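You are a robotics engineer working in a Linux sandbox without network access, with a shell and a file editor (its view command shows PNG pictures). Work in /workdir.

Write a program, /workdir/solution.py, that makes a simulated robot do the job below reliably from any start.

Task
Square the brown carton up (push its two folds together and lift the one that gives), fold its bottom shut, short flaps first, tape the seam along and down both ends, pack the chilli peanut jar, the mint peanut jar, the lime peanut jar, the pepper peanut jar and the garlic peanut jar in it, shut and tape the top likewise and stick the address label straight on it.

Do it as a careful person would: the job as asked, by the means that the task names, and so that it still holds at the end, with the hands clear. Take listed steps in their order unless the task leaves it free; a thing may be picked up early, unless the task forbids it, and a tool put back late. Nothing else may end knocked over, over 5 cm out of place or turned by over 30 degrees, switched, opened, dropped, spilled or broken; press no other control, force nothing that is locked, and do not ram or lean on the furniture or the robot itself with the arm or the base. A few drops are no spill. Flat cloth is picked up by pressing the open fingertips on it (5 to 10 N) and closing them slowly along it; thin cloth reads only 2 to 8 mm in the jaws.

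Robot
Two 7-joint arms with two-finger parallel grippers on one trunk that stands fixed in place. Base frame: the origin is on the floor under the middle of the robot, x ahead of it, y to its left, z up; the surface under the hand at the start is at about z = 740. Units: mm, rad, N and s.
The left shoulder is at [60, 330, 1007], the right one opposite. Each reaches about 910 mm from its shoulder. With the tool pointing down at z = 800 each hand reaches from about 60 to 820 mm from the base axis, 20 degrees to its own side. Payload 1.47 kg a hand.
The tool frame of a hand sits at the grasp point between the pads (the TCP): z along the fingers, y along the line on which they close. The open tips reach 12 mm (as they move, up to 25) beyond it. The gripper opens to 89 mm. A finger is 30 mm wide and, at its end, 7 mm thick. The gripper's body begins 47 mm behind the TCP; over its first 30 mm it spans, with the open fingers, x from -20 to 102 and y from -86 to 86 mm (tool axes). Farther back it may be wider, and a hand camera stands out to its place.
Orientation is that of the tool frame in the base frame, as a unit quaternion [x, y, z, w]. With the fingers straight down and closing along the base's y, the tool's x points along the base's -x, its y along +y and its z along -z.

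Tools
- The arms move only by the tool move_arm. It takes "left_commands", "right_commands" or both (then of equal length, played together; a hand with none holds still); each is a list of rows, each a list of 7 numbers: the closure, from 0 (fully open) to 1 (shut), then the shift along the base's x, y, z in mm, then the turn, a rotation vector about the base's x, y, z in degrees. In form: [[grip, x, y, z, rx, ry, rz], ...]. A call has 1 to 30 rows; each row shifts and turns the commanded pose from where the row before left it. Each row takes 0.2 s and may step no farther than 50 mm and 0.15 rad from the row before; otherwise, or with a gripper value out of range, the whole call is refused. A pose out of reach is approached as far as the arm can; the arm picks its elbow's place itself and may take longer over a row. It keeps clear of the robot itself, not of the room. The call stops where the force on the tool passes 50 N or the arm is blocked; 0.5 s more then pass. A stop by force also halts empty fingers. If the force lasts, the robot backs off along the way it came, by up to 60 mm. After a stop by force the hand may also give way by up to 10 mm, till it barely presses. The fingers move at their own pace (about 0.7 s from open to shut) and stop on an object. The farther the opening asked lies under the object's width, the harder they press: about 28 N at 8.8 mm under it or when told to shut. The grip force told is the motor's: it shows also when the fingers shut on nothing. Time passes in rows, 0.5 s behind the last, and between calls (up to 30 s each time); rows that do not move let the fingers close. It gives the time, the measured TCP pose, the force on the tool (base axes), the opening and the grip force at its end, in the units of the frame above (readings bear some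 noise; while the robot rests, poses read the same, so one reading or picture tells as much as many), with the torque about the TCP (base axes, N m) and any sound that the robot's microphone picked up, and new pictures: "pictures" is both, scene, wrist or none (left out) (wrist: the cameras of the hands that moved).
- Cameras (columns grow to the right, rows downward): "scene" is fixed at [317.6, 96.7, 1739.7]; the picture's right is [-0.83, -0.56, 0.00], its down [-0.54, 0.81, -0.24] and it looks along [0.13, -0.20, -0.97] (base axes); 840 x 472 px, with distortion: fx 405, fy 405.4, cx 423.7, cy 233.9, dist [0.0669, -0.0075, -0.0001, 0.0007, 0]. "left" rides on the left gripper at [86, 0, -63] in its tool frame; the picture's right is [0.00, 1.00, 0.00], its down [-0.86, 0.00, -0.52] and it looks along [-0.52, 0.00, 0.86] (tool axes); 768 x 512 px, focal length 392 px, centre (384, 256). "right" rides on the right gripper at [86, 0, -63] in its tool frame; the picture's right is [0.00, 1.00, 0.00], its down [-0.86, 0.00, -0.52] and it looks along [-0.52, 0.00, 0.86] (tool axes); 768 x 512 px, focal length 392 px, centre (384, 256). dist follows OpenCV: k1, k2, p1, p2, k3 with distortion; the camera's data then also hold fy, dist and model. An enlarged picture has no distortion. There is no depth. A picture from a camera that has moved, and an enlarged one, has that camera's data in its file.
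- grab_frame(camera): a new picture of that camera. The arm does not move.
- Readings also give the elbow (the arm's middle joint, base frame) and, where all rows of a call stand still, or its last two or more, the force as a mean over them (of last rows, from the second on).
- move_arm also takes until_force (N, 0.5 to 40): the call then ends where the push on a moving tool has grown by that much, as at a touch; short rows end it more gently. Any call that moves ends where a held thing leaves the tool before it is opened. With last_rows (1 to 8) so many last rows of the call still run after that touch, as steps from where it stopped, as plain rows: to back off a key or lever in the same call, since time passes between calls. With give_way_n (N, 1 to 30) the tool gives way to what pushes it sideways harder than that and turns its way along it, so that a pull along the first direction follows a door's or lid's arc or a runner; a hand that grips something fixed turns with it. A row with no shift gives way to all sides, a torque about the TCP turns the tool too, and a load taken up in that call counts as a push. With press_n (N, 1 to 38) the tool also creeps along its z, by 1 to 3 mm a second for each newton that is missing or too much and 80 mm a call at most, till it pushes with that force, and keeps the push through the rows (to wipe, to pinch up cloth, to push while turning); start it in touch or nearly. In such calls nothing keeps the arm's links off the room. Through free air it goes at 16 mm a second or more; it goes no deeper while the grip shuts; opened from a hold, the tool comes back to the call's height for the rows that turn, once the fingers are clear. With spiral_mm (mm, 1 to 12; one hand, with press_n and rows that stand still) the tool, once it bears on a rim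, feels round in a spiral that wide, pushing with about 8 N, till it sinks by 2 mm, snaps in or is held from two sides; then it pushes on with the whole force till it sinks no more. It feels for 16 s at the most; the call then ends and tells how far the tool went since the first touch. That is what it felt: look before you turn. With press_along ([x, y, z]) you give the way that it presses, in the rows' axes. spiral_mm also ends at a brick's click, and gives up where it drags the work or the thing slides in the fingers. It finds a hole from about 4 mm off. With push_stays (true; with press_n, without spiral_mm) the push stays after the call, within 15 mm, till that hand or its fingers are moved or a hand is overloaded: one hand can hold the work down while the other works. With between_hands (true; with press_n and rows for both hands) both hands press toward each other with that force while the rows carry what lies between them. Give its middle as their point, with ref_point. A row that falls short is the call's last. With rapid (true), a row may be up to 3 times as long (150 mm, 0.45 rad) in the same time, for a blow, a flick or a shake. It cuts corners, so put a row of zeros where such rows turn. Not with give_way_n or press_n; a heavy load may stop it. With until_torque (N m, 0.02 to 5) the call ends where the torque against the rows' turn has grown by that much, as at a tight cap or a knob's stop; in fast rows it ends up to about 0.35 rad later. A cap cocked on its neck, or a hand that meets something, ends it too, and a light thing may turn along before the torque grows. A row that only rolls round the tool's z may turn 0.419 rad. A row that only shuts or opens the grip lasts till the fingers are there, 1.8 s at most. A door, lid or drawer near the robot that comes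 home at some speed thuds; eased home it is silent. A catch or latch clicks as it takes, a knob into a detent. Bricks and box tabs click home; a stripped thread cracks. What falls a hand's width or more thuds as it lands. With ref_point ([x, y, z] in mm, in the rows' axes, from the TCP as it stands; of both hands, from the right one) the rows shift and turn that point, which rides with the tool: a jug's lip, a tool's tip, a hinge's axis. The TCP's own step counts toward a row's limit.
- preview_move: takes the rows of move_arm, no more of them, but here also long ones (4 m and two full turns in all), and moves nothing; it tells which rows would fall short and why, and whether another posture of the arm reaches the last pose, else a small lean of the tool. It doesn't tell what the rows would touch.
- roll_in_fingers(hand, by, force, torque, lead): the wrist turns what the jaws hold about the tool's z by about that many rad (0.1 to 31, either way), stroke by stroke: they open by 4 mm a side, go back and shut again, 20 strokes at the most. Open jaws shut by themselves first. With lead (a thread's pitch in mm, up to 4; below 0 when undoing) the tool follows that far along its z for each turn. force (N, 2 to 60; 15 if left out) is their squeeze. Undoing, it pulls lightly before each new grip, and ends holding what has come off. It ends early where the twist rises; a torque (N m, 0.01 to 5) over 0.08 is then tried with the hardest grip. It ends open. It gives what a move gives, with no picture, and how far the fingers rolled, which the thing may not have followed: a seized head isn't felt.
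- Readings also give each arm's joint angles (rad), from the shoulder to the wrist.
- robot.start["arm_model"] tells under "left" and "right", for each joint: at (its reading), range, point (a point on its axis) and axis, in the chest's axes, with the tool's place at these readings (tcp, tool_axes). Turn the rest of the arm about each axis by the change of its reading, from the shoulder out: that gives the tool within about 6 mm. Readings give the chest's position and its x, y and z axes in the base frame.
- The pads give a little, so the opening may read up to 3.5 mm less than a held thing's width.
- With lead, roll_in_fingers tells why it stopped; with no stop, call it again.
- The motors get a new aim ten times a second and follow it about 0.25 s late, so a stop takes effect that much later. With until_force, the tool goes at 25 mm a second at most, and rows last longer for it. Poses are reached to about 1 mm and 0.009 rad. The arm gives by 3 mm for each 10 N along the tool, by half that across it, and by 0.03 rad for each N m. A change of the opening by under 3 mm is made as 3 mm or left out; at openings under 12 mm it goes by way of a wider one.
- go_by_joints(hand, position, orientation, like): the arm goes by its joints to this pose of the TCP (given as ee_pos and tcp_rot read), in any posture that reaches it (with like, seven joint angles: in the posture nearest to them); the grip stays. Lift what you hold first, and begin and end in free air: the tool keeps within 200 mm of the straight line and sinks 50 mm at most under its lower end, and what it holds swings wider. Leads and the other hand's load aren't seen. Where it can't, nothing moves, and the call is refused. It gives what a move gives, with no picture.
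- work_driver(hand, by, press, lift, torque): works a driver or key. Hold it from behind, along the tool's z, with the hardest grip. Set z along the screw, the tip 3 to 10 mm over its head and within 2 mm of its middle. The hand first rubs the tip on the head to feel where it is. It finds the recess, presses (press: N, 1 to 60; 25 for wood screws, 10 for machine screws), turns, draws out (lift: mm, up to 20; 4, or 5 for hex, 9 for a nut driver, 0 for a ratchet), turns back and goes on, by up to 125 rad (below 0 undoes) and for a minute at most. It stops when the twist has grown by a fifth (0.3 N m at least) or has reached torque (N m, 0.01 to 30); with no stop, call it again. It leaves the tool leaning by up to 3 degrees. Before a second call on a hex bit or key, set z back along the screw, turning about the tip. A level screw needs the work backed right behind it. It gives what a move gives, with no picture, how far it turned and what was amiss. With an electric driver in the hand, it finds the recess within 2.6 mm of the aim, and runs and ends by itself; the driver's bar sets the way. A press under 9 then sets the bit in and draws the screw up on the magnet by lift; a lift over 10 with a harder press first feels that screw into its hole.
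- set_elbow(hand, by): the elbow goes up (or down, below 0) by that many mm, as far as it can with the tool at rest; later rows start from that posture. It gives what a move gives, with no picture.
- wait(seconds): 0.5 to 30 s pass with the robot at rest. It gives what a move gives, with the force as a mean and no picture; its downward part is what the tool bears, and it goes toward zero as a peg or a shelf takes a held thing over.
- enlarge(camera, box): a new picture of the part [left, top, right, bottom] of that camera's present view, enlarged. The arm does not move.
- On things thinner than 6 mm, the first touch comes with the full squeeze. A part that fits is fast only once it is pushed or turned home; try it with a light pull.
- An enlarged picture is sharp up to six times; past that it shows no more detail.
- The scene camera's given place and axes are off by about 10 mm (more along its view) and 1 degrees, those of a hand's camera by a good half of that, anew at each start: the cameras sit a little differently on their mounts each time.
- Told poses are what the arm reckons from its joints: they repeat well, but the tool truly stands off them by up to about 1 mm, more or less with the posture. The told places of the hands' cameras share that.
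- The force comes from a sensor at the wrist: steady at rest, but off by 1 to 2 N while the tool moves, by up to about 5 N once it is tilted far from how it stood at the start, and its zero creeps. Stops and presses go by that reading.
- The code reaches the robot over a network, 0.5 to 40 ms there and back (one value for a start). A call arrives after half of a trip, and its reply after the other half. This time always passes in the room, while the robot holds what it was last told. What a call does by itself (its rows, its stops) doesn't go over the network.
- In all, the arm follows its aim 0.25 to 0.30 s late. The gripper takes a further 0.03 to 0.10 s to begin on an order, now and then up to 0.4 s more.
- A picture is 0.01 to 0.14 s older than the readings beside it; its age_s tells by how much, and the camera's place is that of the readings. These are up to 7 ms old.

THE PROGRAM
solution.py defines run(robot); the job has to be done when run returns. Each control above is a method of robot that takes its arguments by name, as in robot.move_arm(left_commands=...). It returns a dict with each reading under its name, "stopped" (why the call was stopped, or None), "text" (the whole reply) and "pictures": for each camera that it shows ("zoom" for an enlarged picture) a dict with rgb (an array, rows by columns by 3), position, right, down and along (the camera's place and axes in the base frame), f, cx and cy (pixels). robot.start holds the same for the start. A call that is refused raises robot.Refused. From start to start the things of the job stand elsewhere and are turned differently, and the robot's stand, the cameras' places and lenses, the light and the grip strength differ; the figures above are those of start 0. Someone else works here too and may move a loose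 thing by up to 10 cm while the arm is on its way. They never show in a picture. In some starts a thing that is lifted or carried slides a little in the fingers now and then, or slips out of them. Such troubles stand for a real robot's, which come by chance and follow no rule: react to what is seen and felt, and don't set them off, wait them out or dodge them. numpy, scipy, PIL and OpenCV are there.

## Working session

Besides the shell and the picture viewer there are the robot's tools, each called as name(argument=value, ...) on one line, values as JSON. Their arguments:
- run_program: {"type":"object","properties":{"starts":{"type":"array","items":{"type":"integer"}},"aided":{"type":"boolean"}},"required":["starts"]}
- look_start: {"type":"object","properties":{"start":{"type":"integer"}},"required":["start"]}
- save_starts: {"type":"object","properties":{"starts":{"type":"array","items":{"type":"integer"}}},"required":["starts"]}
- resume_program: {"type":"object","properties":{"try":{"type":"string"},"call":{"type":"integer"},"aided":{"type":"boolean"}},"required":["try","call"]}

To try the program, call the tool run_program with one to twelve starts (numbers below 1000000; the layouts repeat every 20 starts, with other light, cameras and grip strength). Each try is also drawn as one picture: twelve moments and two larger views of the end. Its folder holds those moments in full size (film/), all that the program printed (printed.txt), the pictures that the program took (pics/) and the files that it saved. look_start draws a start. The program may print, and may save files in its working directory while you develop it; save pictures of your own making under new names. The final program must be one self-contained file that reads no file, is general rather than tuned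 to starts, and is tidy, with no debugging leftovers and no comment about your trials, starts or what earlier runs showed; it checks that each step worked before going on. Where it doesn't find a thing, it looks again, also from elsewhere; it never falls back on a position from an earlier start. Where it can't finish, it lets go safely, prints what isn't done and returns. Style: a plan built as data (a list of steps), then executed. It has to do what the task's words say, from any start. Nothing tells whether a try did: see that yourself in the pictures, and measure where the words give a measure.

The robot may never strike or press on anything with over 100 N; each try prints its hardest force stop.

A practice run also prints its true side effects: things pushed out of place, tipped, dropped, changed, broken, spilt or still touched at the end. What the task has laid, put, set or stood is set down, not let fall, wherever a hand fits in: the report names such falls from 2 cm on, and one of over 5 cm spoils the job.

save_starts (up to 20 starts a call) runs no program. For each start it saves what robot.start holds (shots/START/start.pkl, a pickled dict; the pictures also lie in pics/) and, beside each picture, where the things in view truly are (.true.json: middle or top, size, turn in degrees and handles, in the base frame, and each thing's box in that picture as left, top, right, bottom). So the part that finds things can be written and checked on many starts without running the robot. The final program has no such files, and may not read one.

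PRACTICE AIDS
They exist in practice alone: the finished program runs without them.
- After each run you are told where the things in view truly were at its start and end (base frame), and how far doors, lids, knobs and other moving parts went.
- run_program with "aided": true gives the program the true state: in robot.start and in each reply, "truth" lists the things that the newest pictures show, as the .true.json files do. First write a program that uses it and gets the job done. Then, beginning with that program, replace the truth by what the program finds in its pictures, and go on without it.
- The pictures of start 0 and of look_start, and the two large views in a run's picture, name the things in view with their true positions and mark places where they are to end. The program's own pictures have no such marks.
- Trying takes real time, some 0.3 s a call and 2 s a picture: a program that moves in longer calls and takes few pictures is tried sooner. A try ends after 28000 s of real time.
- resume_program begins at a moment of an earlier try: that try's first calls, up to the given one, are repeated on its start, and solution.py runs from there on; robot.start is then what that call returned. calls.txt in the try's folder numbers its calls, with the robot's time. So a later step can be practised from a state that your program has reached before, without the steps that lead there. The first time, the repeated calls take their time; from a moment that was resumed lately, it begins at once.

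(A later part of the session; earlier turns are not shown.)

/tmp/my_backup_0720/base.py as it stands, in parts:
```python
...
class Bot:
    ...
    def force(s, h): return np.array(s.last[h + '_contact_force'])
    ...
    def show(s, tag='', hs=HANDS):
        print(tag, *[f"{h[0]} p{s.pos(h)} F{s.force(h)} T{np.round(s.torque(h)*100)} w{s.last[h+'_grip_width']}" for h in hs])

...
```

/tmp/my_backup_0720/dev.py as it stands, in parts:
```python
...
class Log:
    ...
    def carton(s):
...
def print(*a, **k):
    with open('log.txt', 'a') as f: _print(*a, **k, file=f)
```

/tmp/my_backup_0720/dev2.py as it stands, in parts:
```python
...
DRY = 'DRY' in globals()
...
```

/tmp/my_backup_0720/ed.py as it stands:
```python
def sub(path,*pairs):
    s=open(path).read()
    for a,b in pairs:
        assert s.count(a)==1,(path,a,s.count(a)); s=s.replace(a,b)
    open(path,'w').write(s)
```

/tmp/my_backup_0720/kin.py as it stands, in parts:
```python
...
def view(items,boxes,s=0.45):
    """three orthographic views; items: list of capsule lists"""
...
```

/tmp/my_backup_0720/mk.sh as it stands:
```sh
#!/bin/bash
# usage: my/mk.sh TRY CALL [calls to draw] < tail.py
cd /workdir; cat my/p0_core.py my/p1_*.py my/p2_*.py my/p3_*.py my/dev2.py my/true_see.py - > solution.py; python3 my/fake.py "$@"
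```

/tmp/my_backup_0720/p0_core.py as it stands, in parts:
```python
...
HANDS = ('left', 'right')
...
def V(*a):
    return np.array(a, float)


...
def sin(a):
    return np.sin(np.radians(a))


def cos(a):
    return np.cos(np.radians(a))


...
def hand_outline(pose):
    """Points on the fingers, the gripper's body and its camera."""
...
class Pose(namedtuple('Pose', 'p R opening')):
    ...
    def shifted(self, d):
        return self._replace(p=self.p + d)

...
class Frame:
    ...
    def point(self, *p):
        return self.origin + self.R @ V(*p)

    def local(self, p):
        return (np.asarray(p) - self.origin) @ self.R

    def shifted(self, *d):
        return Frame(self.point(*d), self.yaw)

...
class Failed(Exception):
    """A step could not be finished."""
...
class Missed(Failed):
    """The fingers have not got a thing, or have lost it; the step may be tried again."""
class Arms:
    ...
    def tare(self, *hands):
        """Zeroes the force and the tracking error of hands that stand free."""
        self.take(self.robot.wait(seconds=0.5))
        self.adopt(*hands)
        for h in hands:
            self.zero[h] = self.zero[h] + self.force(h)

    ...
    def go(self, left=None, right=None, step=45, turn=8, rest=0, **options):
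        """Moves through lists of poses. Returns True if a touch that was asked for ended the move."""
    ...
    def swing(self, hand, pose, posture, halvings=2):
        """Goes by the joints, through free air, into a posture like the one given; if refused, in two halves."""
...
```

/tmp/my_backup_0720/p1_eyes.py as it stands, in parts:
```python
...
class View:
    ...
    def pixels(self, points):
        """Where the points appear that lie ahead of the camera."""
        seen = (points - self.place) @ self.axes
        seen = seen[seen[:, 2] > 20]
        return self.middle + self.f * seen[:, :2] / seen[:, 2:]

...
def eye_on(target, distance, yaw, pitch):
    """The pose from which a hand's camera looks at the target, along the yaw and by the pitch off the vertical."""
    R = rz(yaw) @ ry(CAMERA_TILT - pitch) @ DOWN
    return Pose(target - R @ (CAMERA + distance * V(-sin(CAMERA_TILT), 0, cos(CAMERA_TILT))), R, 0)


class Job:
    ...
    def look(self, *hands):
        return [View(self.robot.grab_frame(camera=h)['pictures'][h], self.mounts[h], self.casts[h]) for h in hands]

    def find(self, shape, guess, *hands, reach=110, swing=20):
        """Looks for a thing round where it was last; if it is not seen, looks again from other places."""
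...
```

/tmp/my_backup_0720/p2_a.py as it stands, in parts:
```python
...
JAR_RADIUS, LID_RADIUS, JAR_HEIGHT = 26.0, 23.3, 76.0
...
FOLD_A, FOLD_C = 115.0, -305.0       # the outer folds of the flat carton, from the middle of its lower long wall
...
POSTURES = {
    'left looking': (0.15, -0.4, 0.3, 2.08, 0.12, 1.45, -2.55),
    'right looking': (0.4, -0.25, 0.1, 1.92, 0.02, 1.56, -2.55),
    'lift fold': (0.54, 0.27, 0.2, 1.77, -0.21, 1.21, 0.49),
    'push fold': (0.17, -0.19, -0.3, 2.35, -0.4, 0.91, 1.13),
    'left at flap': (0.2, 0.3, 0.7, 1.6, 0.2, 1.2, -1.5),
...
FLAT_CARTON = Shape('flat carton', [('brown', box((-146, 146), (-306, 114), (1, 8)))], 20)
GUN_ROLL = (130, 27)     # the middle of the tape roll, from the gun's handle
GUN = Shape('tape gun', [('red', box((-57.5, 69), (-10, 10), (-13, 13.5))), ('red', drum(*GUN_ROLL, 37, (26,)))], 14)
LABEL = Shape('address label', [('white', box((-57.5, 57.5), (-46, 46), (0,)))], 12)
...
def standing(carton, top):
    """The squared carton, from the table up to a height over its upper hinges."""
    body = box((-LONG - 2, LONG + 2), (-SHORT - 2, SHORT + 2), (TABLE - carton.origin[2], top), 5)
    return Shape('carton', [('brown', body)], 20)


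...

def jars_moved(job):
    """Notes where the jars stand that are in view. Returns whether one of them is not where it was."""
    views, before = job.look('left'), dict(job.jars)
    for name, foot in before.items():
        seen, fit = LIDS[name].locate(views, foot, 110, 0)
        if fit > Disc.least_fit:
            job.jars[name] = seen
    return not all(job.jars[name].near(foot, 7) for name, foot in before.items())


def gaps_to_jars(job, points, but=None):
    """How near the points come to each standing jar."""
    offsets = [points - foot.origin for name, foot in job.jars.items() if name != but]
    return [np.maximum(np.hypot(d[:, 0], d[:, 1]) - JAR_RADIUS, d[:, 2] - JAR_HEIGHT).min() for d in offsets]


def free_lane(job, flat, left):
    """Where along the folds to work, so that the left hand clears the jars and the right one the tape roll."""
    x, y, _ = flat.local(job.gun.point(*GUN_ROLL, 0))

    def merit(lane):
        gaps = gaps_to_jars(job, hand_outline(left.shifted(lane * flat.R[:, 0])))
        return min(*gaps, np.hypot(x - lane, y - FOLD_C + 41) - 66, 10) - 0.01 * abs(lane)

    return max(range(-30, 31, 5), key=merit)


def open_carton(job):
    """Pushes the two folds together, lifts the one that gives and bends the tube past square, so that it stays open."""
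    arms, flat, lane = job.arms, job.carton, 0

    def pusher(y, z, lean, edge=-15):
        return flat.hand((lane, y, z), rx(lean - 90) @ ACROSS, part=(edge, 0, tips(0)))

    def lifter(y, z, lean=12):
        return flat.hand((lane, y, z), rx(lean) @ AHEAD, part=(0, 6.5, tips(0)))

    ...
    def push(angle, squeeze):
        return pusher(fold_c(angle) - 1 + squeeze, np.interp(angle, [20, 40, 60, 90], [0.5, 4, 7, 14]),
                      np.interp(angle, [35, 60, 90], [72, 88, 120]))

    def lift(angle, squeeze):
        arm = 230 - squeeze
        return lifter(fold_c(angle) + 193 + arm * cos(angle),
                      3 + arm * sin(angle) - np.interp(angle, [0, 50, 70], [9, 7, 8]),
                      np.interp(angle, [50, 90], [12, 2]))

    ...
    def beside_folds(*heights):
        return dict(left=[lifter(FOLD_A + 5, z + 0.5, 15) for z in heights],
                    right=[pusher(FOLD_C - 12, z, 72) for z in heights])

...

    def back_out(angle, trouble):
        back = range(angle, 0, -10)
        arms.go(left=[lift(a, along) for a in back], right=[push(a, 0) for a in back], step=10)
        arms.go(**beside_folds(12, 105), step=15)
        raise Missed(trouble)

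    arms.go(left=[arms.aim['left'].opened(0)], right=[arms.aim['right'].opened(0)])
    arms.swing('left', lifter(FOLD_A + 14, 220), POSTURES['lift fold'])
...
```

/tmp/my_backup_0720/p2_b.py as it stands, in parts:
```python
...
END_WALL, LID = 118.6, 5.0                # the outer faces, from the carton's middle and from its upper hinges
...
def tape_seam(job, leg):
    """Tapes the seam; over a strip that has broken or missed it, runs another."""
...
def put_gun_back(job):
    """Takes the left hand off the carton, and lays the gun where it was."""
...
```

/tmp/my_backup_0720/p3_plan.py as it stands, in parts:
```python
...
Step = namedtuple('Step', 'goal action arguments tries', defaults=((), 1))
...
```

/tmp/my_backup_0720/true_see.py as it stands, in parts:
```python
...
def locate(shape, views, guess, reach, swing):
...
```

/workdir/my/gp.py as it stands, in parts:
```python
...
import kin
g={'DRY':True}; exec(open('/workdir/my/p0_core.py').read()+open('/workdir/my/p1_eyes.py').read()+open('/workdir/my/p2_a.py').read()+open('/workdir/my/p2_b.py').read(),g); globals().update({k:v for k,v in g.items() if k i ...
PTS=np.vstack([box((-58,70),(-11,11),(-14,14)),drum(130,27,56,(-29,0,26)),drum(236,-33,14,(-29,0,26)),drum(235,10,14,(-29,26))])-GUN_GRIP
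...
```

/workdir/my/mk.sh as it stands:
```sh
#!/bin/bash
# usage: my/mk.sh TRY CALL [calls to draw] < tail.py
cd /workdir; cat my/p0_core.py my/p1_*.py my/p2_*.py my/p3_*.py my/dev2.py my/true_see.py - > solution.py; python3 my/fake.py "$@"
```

View /workdir/my/a.png

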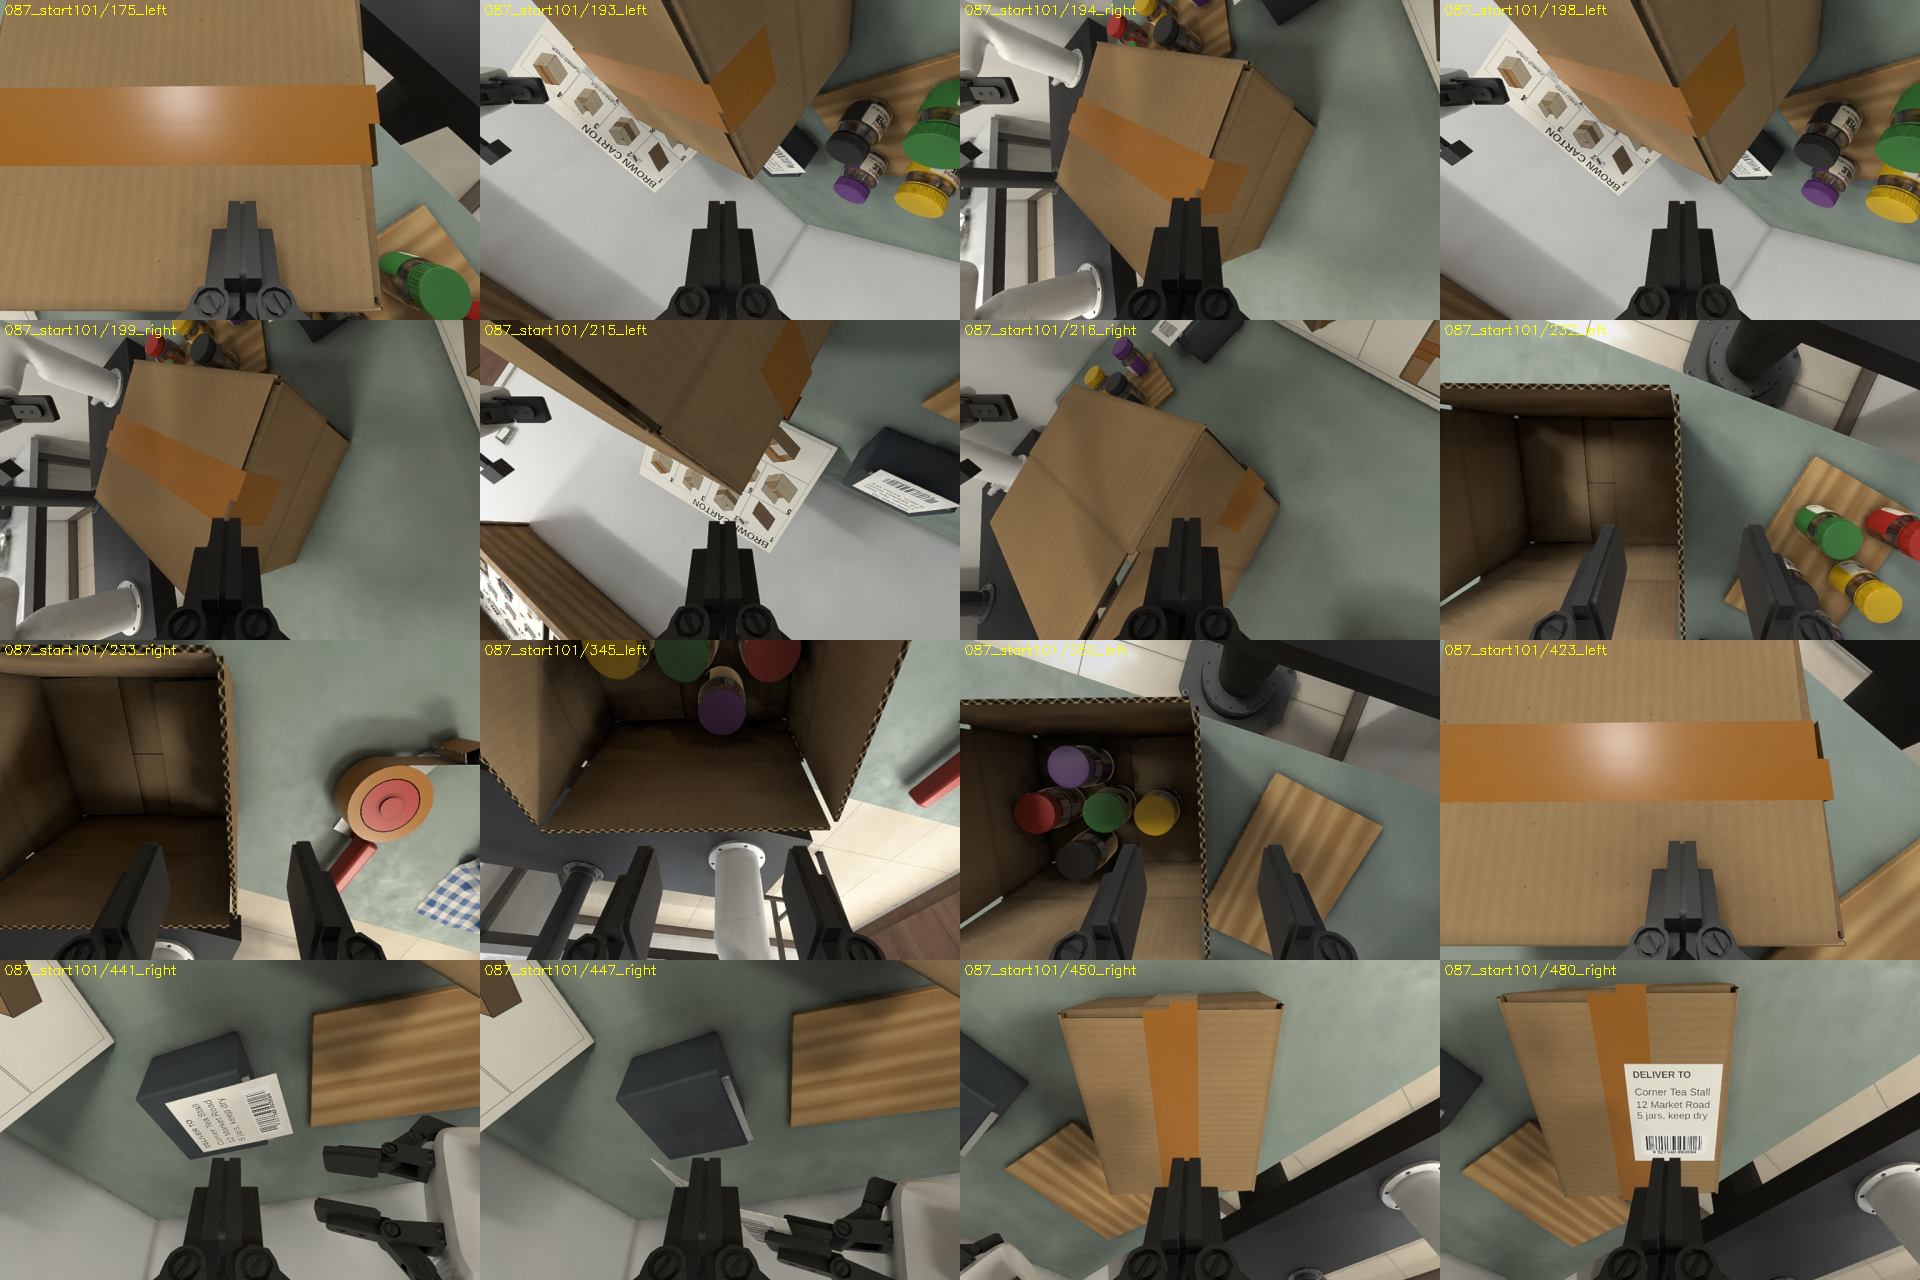

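```bash
cd /workdir; cat > /tmp/e1.py <<'E'
exec(open('/workdir/my/ed.py').read())
sub('/workdir/my/p2_a.py',
('''GUN_ROLL = (130, 27)     # the middle of the tape roll, from the gun's handle
''','''GUN_ROLL, ROLL_RADIUS = (130, 27), 56.0     # the middle of the tape roll, from the gun's handle
'''),
('''def gaps_to_jars(job, points, but=None):
    """How near the points come to each standing jar."""
    offsets = [points - foot.origin for name, foot in job.jars.items() if name != but]
    return [np.maximum(np.hypot(d[:, 0], d[:, 1]) - JAR_RADIUS, d[:, 2] - JAR_HEIGHT).min() for d in offsets]


def free_lane(job, flat, left):
    """Where along the folds to work, so that the left hand clears the jars and the right one the tape roll."""
    x, y, _ = flat.local(job.gun.point(*GUN_ROLL, 0))

    def merit(lane):
        gaps = gaps_to_jars(job, hand_outline(left.shifted(lane * flat.R[:, 0])))
        return min(*gaps, np.hypot(x - lane, y - FOLD_C + 41) - 66, 10) - 0.01 * abs(lane)

    return max(range(-30, 31, 5), key=merit)
''','''def gap_to_drum(points, top, radius):
    """How near the points come to an upright drum with the top given."""
    x, y, z = (points - top).T
    return np.maximum(np.hypot(x, y) - radius, z).min()


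def gaps_to_jars(job, points, but=None):
    return [gap_to_drum(points, foot.point(0, 0, JAR_HEIGHT), JAR_RADIUS)
            for name, foot in job.jars.items() if name != but]


def free_lane(job, poses):
    """Where along the folds to work, so that the left hand clears the jars and the right one the tape roll."""
    jars_moved(job)
    gun, fit = GUN.locate(job.look('right'), job.gun, 110, 20)
    roll = (gun if fit > GUN.least_fit else job.gun).point(*GUN_ROLL, 26)
    print('   roll', job.carton.local(roll), job.carton.local(job.gun.point(*GUN_ROLL, 26)))  #dev

    def merit(lane):
        left, right = [hand_outline(poses[h][-1].shifted(lane * job.carton.R[:, 0])) for h in HANDS]
        return min(*gaps_to_jars(job, left), gap_to_drum(right, roll, ROLL_RADIUS), 10) - 0.01 * abs(lane)

    print('   merits', np.round([merit(k) for k in range(-44, 45, 4)]))  #dev
    return max(range(-44, 45, 4), key=merit)
'''),
('''    def back_out(angle, trouble):
        back = range(angle, 0, -10)
        arms.go(left=[lift(a, along) for a in back], right=[push(a, 0) for a in back], step=10)
        arms.go(**beside_folds(12, 105), step=15)
        raise Missed(trouble)

''',''),
('''    jars_moved(job)
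    lane = free_lane(job, flat, lifter(FOLD_A + 5, 2, 15))
    print('   lane', lane, np.round(gaps_to_jars(job, hand_outline(lifter(FOLD_A + 5, 2, 15))), 1))  #dev
    arms.go(**beside_folds(105, 45), step=20)
    arms.tare(*HANDS)
    if arms.go(**beside_folds(2), step=5, until_force=6):
        back_out(0, 'something is in the way of the fingers')
    along = 7
    for _ in range(4):
        arms.go(left=[lift(2, along)], right=[push(2, along)], step=4, rest=2)
        missing = 18 - arms.force('left') @ flat.R[:, 1]
        show(arms, 'squeeze %.1f' % along, K=flat)
        if abs(missing) < 2:
            break
        along += np.clip(0.5 * missing, -4, 4)
    if missing > 6 and not DRY:
        back_out(0, 'the folds are not between the fingers')
    squeeze = along
    for angle in range(10, 91, 10):
        squeeze = np.interp(angle, [10, 40], [squeeze, 3])
        try:
            arms.go(left=[lift(angle - 5, along), lift(angle, along)],
                    right=[push(angle - 5, squeeze), push(angle, squeeze)], step=10, rest=1)
        except Failed:
            back_out(angle, 'the folds have jammed')
        show(arms, 'lift %d' % angle, K=flat)
        felt = arms.force('left') @ flat.R @ V(0, cos(angle), sin(angle))
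        if (felt < 1.5 or angle >= 40 and np.linalg.norm(arms.force('right')) > 20) and not DRY:
            back_out(angle, 'the fold does not rise')
        along += 0.5 * (np.interp(angle, [10, 30, 50, 70], [10, 5, 5, 6]) - felt)
    show(arms, 'along %.1f' % along, K=flat)

    aside = arms.aim['right'].shifted(flat.R @ V(0, -25, 15))
''','''    lane = free_lane(job, beside_folds(2))
    print('   lane', lane)  #dev
    arms.go(**beside_folds(105, 60), step=20)
    arms.tare(*HANDS)
    if arms.go(**beside_folds(2), step=5, until_force=6):
        arms.go(**beside_folds(105), step=15)
        raise Missed('something is in the way of the fingers')

    angle, along = 0, 7
    try:
        for _ in range(4):
            arms.go(left=[lift(2, along)], right=[push(2, along)], step=4, rest=2)
            missing = 18 - arms.force('left') @ flat.R[:, 1]
            show(arms, 'squeeze %.1f' % along, K=flat)
            if abs(missing) < 2:
                break
            along += np.clip(0.5 * missing, -4, 4)
        if missing > 6 and not DRY:
            raise Missed('the folds are not between the fingers')
        squeeze = along
        for angle in range(10, 91, 10):
            squeeze = np.interp(angle, [10, 40], [squeeze, 3])
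            arms.go(left=[lift(angle - 5, along), lift(angle, along)],
                    right=[push(angle - 5, squeeze), push(angle, squeeze)], step=10, rest=1)
            show(arms, 'lift %d' % angle, K=flat)
            felt = arms.force('left') @ flat.R @ V(0, cos(angle), sin(angle))
            if (felt < 1.5 or angle >= 40 and np.linalg.norm(arms.force('right')) > 20) and not DRY:
                raise Missed('the fold does not rise')
            along += 0.5 * (np.interp(angle, [10, 30, 50, 70], [10, 5, 5, 6]) - felt)
    except Failed as trouble:
        back = range(angle, 0, -10)
        arms.go(left=[lift(a, along) for a in back], right=[push(a, 0) for a in back], step=10)
        arms.go(**beside_folds(12, 105), step=15)
        raise Missed(str(trouble)) from None
    show(arms, 'along %.1f' % along, K=flat)

    lane, aside = 0, arms.aim['right'].shifted(flat.R @ V(0, -25, 15))
'''))
s=open('/workdir/my/p2_b.py').read()
s=s.rstrip('\n')+'''


def ends_taped(job):
    """Looks at both ends of the carton. Returns whether each has tape under the seam, by its colour against the card."""
    arms, ends = job.arms, ((-END_WALL, 32, 'left looking'), (END_WALL, 180, 'over label'))
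    for h, (u, turn, posture) in zip(HANDS, ends):
        arms.swing(h, eye_on(job.carton.point(u, 0, -10), 240, job.carton.yaw + turn, 35), POSTURES[posture])
    job.carton = job.find(standing(job.carton, LID), job.carton, *HANDS)

    def contrast(view, u):
        def colour(across):
            points = V(*[job.carton.point(u, v, z) for v in across for z in range(-24, -9, 2)])
            return np.median([map_coordinates(layer, view.pixels(points).T, order=1) for layer in view.logs.T], 1)

        print('   leg', u, np.round(colour((-10, 0, 10)) - colour((-65, -55, 55, 65)), 2).tolist(), np.round(colour((-65, -55)) - colour((55, 65)), 2).tolist())  #dev
        return np.linalg.norm(colour((-10, 0, 10)) - colour((-65, -55, 55, 65)))

    if DRY: return True  #dev
    return min(map(contrast, job.look(*HANDS), (-END_WALL, END_WALL))) > 0.15


def check_tape(job, leg):
    """Tapes the seam once more if the tape does not reach down both ends."""
    if not ends_taped(job) or FORCE_ENDS:  #dev2
        print('The tape does not reach down both ends.')
        tape_seam(job, leg)
        put_gun_back(job)
        if not ends_taped(job):
            raise Failed('the tape does not hold on the ends')
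'''
open('/workdir/my/p2_b.py','w').write(s)
E
cat my/ed.py; cat my/fake.py | head -150
```

```text
def sub(path,*pairs):
    s=open(path).read()
    for a,b in pairs:
        assert s.count(a)==1,(path,a,s.count(a)); s=s.replace(a,b)
    open(path,'w').write(s)
"""dry run: python3 my/fake.py TRY CALL  (kinematics only)"""
import sys,json,pickle,os; sys.path.insert(0,'/workdir/my')
from kin import *
H=('left','right')
def state(tr,call):
    if call==0:
        s=pickle.load(open(f'/workdir/shots/{tr}/start.pkl','rb')); return s
    d=f'/workdir/runs/{tr}'; S=[json.loads(l) for l in open(d+'/states.jsonl')]
    n=len([l for l in open(d+'/calls.txt') if l.strip() and l.split()[0].isdigit()])
    return S[call-(n-len(S))-1]
class Refused(Exception): pass
class Fake:
    Refused=Refused
    def __init__(s,st,verbose=True):
        s.start=dict(st,text=''); s.q={h:np.array(st[h+'_joint angles']) for h in H}
        s.p={h:(np.array(st[h+'_ee_pos']),Rot.from_quat(st[h+'_tcp_rot']).as_matrix()) for h in H}; s.w={h:st[h+'_grip_width'] for h in H}; s.n=0; s.t=0; s.extra={}; s.trace=[]; s.rec=[]; s.warn=0
    def reply(s,text=''):
        r={'stopped':None,'text':text,'truth':[],'pictures':{'left':0,'right':0},'time':s.t}
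        for h in H:
            r[h+'_ee_pos']=list(s.p[h][0]); r[h+'_tcp_rot']=list(Rot.from_matrix(s.p[h][1]).as_quat()); r[h+'_contact_force']=[0,0,0]; r[h+'_wrist_torque']=[0,0,0]; r[h+'_grip_width']=s.w[h]; r[h+'_finger_force']=0; r[h+'_joint angles']=list(s.q[h])
        return r
    def move_arm(s,left_commands=None,right_commands=None,**kw):
        s.n+=1; C={h:c for h,c in zip(H,(left_commands,right_commands)) if c}; W={}
        def note(k,v,info=''):
            if k not in W or v<W[k][0]: W[k]=(round(float(v),2),info)
        for i in range(len(list(C.values())[0])):
            s.t+=0.2
            for h,c in C.items():
                row=c[i]; p,R=s.p[h]; p=p+np.array(row[1:4]); R=Rot.from_rotvec(np.radians(row[4:7])).as_matrix()@R; s.p[h]=(p,R); s.w[h]=89*(1-row[0])
                q,e=ik(h,p,R,s.q[h])
                if e>1: note(h+' UNREACHABLE',-e,f'row {i} {np.round(p)} q{np.round(q,2)}')
                if np.abs(q-s.q[h]).max()>0.6: note(h+' jump',-np.abs(q-s.q[h]).max(),f'row {i}')
                s.q[h]=q
                if q[3]<0.75: note(h+' stretched',q[3],f'row {i} {np.round(p)}')
                m=np.minimum(q-LO,HI-q)
                if m.min()<0.1: note(h+' limit',m.min(),f'j{m.argmin()+1} row {i}')
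                for k,(d,l) in clear(h,q,s.w[h],extra=s.extra).items():
                    if d<(12 if l<8 else 1) and not (k=='table' and l==8): note(f'{h} {k}',d,f'link {l} row {i}')
                d=self_clear(h,q,s.w[h])
                if d<15: note(h+' self',d,f'row {i}')
            s.rec.append((s.n,{h:s.p[h]+(s.w[h],) for h in H}))
            d=pair_clear(s.q['left'],s.q['right'],s.w['left'],s.w['right'])
            if d[0]<(25 if min(d[1:])>=7 else 55): note('pair',d[0],f'links {d[1:]} row {i}')
        s.t+=0.5; s.trace.append({h:s.q[h].copy() for h in H})
        W={k:v for k,v in W.items() if not (k=='right gun')}; s.warn+=bool(W)
        if W and s.warn<=120: sys.stdout.write(f'call {s.n}: '+'; '.join(f'{k} {v[0]} {v[1]}' for k,v in W.items())+'\n')
        return s.reply()
    def go_by_joints(s,hand,position,orientation,like=None):
        s.n+=1; h=hand; p=np.array(position); R=Rot.from_quat(orientation).as_matrix()
        q,e=ik(h,p,R,like if like is not None else s.q[h],it=150); W=[]
        if e>1: W.append(f'UNREACHABLE {e:.0f}')
        if like is not None and np.abs(q-like).max()>0.7: W.append(f'far from like {np.round(q,2).tolist()}')
        q0=s.q[h]; p0=s.p[h][0]; worst={}
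        for t in np.linspace(0,1,15):
            s.q[h]=q0+(q-q0)*t; a=fk(h,s.q[h])[0]
            v={k:d for k,(d,l) in clear(h,s.q[h],s.w[h],extra=s.extra).items()}; v['self']=self_clear(h,s.q[h],s.w[h])-10; v['pair']=pair_clear(s.q['left'],s.q['right'],s.w['left'],s.w['right'])[0]-35
            v['line']=200-np.linalg.norm(a-(p0+(p-p0)*np.clip((a-p0)@(p-p0)/max(1,(p-p0)@(p-p0)),0,1))); v['sink']=a[2]-min(p0[2],p[2])+35
            for k,d in v.items(): worst[k]=min(worst.get(k,1e9),d)
        W+=[f'{k} {d:.0f}' for k,d in worst.items() if d<20]
        s.p[h]=(p,R); s.t+=3; s.rec.append((s.n,{h:s.p[h]+(s.w[h],) for h in H})); s.trace.append({h:s.q[h].copy() for h in H})
        if W: sys.stdout.write(f'call {s.n} swing {h}: '+'; '.join(W)+'\n')
        return s.reply()
    def __getattr__(s,name):
        def f(**kw): s.n+=1; s.trace.append({h:s.q[h].copy() for h in H}); return s.reply()
        return f
if __name__=='__main__':
    os.makedirs('/tmp/dry',exist_ok=True); src=open('/workdir/solution.py').read(); os.chdir('/tmp/dry'); open('log.txt','w'); g={'DRY':True,'TRY':sys.argv[1]}; exec(src,g)
    f=Fake(next(s for s in (state(sys.argv[1],int(sys.argv[2])-k) for k in range(5)) if 'left_joint angles' in s)); g['FAKE']=f; g['run'](f); pickle.dump(f.rec,open('/tmp/dry/rows.pkl','wb')); print(*[l for l in open('log.txt') if l.startswith(('FAIL',))],sep='',end=''); print('dry ok',f.n,'calls',round(f.t),'s',{h:np.round(f.q[h],2) for h in H})
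    if len(sys.argv)>3:
        ims=[view([caps(h,f.trace[int(k)-1][h],f.w[h]) for h in H],list(WORLD.values())[:5]+g.get('BOXES',[]),0.33) for k in sys.argv[3:]]
        cv2.imwrite('/workdir/my/a.png',np.vstack(ims))
```

```bash
cd /workdir; python3 - <<'E'
s=open('/tmp/e1.py').read()
a=s.index('def check_tape'); b=s.index("'''\nopen('/workdir/my/p2_b.py','w')")
s=s[:a]+'''def check_tape(job, leg):
    """Tapes the seam once more if the tape does not reach down both ends."""
    if job.gun and ends_taped(job):
        return
    print('The tape does not reach down both ends.')
    tape_seam(job, leg)
    put_gun_back(job)
    if not ends_taped(job):
        raise Failed('the tape does not hold on the ends')
'''+s[b:]
s=s.replace("    if DRY: return True  #dev\n","    if FORCE_ENDS and FORCE_ENDS.pop(): return False  #dev\n    if DRY: return True  #dev\n")
s+='''
sub('/workdir/my/p3_plan.py',("""            Step('put the tape gun back', put_gun_back)]""","""            Step('put the tape gun back', put_gun_back),
            Step('check the tape on its ' + side, check_tape, (leg,), tries=3)]"""))
sub('/workdir/my/true_see.py',("FORCE_RETRY = False","FORCE_RETRY = FORCE_ENDS = False"))
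'''
exec(s)
E
for L in 2 5; do my/mk.sh $L 0 < /dev/null | grep -v "link 8"; done; grep "==" /tmp/dry/log.txt | cut -c1-170
```

```text
call 1 swing left: wall 5
call 33: pair -12.0 links (7, 8) row 11
call 35: pair -10.0 links (7, 8) row 0
call 36: pair -9.0 links (7, 8) row 0
call 37: pair -8.0 links (7, 8) row 0
call 38: pair -7.0 links (7, 8) row 0
call 39: pair -5.0 links (7, 8) row 0
call 40: pair -4.0 links (7, 8) row 0
call 41: pair -5.0 links (8, 8) row 0
call 42: pair -6.0 links (8, 8) row 0
call 43: pair 18.0 links (8, 8) row 0
call 87: pair 6.0 links (8, 8) row 8
call 88: pair 23.0 links (8, 8) row 0
call 165 swing left: sink 8
call 199 swing left: line -5
call 200 swing right: sink 17
call 309 swing left: pair 17
call 328: pair 6.0 links (8, 8) row 8
call 329: pair 23.0 links (8, 8) row 0
call 389: right self 12.55 row 12
call 390: right self 4.56 row 5
call 391: right self 6.37 row 0
call 392: right self 13.89 row 2
call 406 swing left: sink 10
dry ok 458 calls 734 s {'left': array([-0. , -0. ,  0.4,  2.6, -0.9, -0.4,  2.2]), 'right': array([ 0.2, -0. ,  0.1,  2. , -0. ,  1.2,  1. ])}
call 1 swing left: wall 13
call 33: pair 11.0 links (7, 8) row 11
call 35: pair 12.0 links (7, 8) row 0
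call 36: pair 12.0 links (7, 8) row 0
call 37: pair 13.0 links (7, 8) row 0
call 38: pair 14.0 links (7, 8) row 0
call 39: pair 14.0 links (7, 8) row 0
call 40: pair 15.0 links (7, 8) row 0
call 41: pair 15.0 links (7, 8) row 0
call 42: pair 15.0 links (7, 8) row 0
call 87: pair 6.0 links (8, 8) row 8
call 88: pair 23.0 links (8, 8) row 0
call 165 swing left: sink 8
call 199 swing left: line -5
call 200 swing right: sink 17
call 309 swing left: pair 17
call 328: pair 6.0 links (8, 8) row 8
call 329: pair 23.0 links (8, 8) row 0
call 389: right self 12.55 row 12
call 390: right self 4.57 row 6
call 391: right self 6.38 row 0
call 392: right self 13.88 row 2
call 406 swing left: sink 10
call 411 swing left: sink 14
dry ok 458 calls 735 s {'left': array([-0.1, -0. ,  0.4,  2.6, -0.9, -0.4,  2.2]), 'right': array([ 0.2, -0. ,  0.1,  2. , -0. ,  1.2,  1. ])}
== 0 find the things 7 t 15 [0.34, 0.38, 0.03, 1.3, 0.02, 1.38, -0.33] [0.04, 0.21, -0.36, 1.59, 0.47, 1.3, -1.46]
== 1 open the flat carton 50 t 72 [0.53, 0.25, 0.26, 1.76, -0.09, 1.17, 0.9] [-0.15, -0.02, 0.21, 2.07, 0.61, 1.18, 1.28]
== 2 stand it bottom up 67 t 103 [-0.13, 0.25, 0.48, 1.69, 0.91, 1.23, -0.4] [-0.67, -0.43, 0.09, 2.35, 0.99, 1.51, -0.6]
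== 3 square the carton for shutting its bottom 80 t 117 [0.1, 0.27, 0.69, 1.43, 0.21, 1.49, -1.55] [0.1, 0.15, 0.05, 1.49, 0.08, 1.39, -0.69]
== 4 fold its bottom shut 102 t 160 [0.31, 0.33, 0.56, 1.93, -0.32, 0.69, -1.26] [0.01, -0.34, -0.19, 2.06, 0.41, 1.35, 2.02]
== 5 take the tape gun 112 t 180 [0.31, 0.33, 0.56, 1.93, -0.32, 0.69, -1.26] [-0.35, 0.45, 0.03, 1.29, 1.08, 1.4, -1.07]
== 6 tape its bottom 156 t 256 [0.01, 0.77, 0.69, 1.34, 0.27, 1.3, -1.82] [-0.21, 0.45, -0.16, 1.29, 1.16, 1.45, -1.09]
== 7 put the tape gun back 164 t 274 [-0.39, 0.29, 0.78, 1.62, 0.48, 1.59, -1.97] [-0.14, -0.42, -0.44, 2.49, 0.25, 0.56, 2.37]
== 8 check the tape on its bottom 168 t 280 [0.62, 0.03, 0.3, 1.74, -0.06, 1.32, -2.38] [0.07, 0.42, 0.05, 1.2, 0.03, 1.57, 0.84]
== 9 turn it over 198 t 329 [-0.24, -0.26, 0.82, 2.27, -1.97, -0.29, -0.23] [-0.57, 0.17, 0.06, 1.86, 0.81, 1.58, -1.28]
== 10 draw it near the jars 211 t 343 [0.0, 0.26, 0.76, 1.68, 0.16, 1.44, -2.07] [-0.04, -0.29, 0.2, 2.25, 0.1, 1.04, -0.24]
== 11 make room for packing 212 t 344 [0.0, 0.26, 0.76, 1.68, 0.16, 1.44, -2.07] [-0.14, -0.31, 0.01, 2.19, 0.07, 1.14, -0.51]
== 12 pack the chilli peanut jar 232 t 373 [0.55, 0.52, 0.45, 1.34, -0.07, 1.06, 2.64] [-0.14, -0.31, 0.01, 2.19, 0.07, 1.14, -0.51]
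== 13 pack the mint peanut jar 251 t 400 [0.5, 0.29, 0.45, 1.62, -0.14, 1.05, 0.02] [-0.14, -0.31, 0.01, 2.19, 0.07, 1.14, -0.51]
== 14 pack the lime peanut jar 270 t 428 [0.54, 0.42, 0.45, 1.36, -0.22, 1.57, -0.23] [-0.14, -0.31, 0.01, 2.19, 0.07, 1.14, -0.51]
== 15 pack the pepper peanut jar 289 t 456 [0.65, 0.6, 0.45, 1.16, -0.56, 1.39, -1.68] [-0.14, -0.31, 0.01, 2.19, 0.07, 1.14, -0.51]
== 16 pack the garlic peanut jar 308 t 484 [0.65, 0.62, 0.45, 1.09, -0.07, 1.52, 1.38] [-0.14, -0.31, 0.01, 2.19, 0.07, 1.14, -0.51]
== 17 square the carton for shutting its top 321 t 499 [0.11, 0.26, 0.64, 1.7, 0.24, 1.24, -1.64] [0.06, 0.15, 0.1, 1.77, 0.08, 1.11, -0.71]
== 18 fold its top shut 343 t 542 [0.54, 0.47, 0.29, 2.0, -0.34, 0.45, -1.23] [-0.09, -0.31, -0.1, 2.3, 0.48, 1.12, 1.88]
== 5 take the tape gun 353 t 562 [0.54, 0.47, 0.29, 2.0, -0.34, 0.45, -1.23] [-0.36, 0.48, 0.07, 1.48, 1.12, 1.28, -1.26]
== 20 tape its top 397 t 637 [0.06, 0.87, 0.6, 1.41, 0.29, 1.15, -1.94] [-0.2, 0.49, -0.15, 1.47, 1.2, 1.34, -1.29]
== 7 put the tape gun back 405 t 655 [-0.32, 0.34, 0.7, 1.8, 0.47, 1.38, -2.09] [-0.13, -0.43, -0.45, 2.49, 0.24, 0.56, 2.38]
== 22 check the tape on its top 409 t 661 [0.62, 0.07, 0.3, 1.97, -0.08, 1.05, -2.36] [0.06, 0.41, 0.05, 1.49, 0.03, 1.29, 0.83]
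== 23 peel the address label off its feeder 421 t 677 [0.45, 0.46, 0.17, 2.29, 0.59, -0.91, 1.27] [0.44, 0.6, -0.0, 1.3, 0.24, 1.04, 2.25]
== 24 stick it on the carton 439 t 702 [0.7, 0.27, 0.45, 2.58, 0.57, -0.82, 1.26] [0.21, 0.15, 0.06, 2.23, -0.01, 0.77, 1.01]
== 25 rub it down 458 t 735 [-0.09, -0.03, 0.44, 2.57, -0.91, -0.38, 2.2] [0.21, -0.03, 0.05, 1.97, -0.01, 1.2, 1.0]
```

```bash
cd /workdir; python3 - <<'E'
exec(open('/workdir/my/ed.py').read())
sub('/workdir/my/p2_a.py',("    lane, aside = 0, arms.aim['right'].shifted(flat.R @ V(0, -25, 15))\n","    lane, aside = np.clip(lane, -34, 30), arms.aim['right'].shifted(flat.R @ V(0, -25, 15))\n"))
E
for L in 2 15; do echo "PLAN = PLAN[:3]" | my/mk.sh $L 0 | grep -v "link 8"; done; echo "PLAN = PLAN[:4]" | my/mk.sh 2 0 | tail -1
```

```text
call 1 swing left: wall 5
call 33: pair -12.0 links (7, 8) row 11
call 35: pair -10.0 links (7, 8) row 0
call 36: pair -9.0 links (7, 8) row 0
call 37: pair -8.0 links (7, 8) row 0
call 38: pair -7.0 links (7, 8) row 0
call 39: pair -6.0 links (7, 8) row 0
call 40: pair -4.0 links (7, 8) row 0
call 41: pair -6.0 links (8, 8) row 0
call 42: pair -7.0 links (8, 8) row 0
call 43: pair 18.0 links (8, 8) row 0
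dry ok 67 calls 102 s {'left': array([ 0.1,  0.2,  0.3,  1.7,  1. ,  1.3, -0.4]), 'right': array([-0.5, -0.4, -0. ,  2.4,  1. ,  1.5, -0.6])}
call 1 swing left: wall 6
call 33: pair -12.0 links (7, 8) row 11
call 35: pair -10.0 links (7, 8) row 0
call 36: pair -9.0 links (7, 8) row 0
call 37: pair -8.0 links (7, 8) row 0
call 38: pair -7.0 links (7, 8) row 0
call 39: pair -6.0 links (7, 8) row 0
call 40: pair -4.0 links (7, 8) row 0
call 41: pair -6.0 links (8, 8) row 0
call 42: pair -7.0 links (8, 8) row 0
call 43: pair 18.0 links (8, 8) row 0
dry ok 67 calls 102 s {'left': array([-0.1,  0.2,  0.4,  1.7,  0.9,  1.2, -0.4]), 'right': array([-0.5, -0.4, -0.1,  2.4,  0.9,  1.4, -0.6])}
dry ok 80 calls 116 s {'left': array([ 0.1,  0.3,  0.7,  1.4,  0.2,  1.5, -1.6]), 'right': array([ 0.1,  0.1,  0.1,  1.5,  0.1,  1.4, -0.7])}
```

```bash
cd /workdir; python3 - <<'E'
exec(open('/workdir/my/ed.py').read())
sub('/workdir/my/p2_a.py',("np.clip(lane, -34, 30), arms","0, arms"))
E
echo "PLAN = PLAN[:4]" | my/mk.sh 2 0 | tail -1
```

```text
dry ok 80 calls 116 s {'left': array([ 0.1,  0.3,  0.7,  1.4,  0.2,  1.5, -1.6]), 'right': array([ 0.1,  0.1,  0.1,  1.5,  0.1,  1.4, -0.7])}
```

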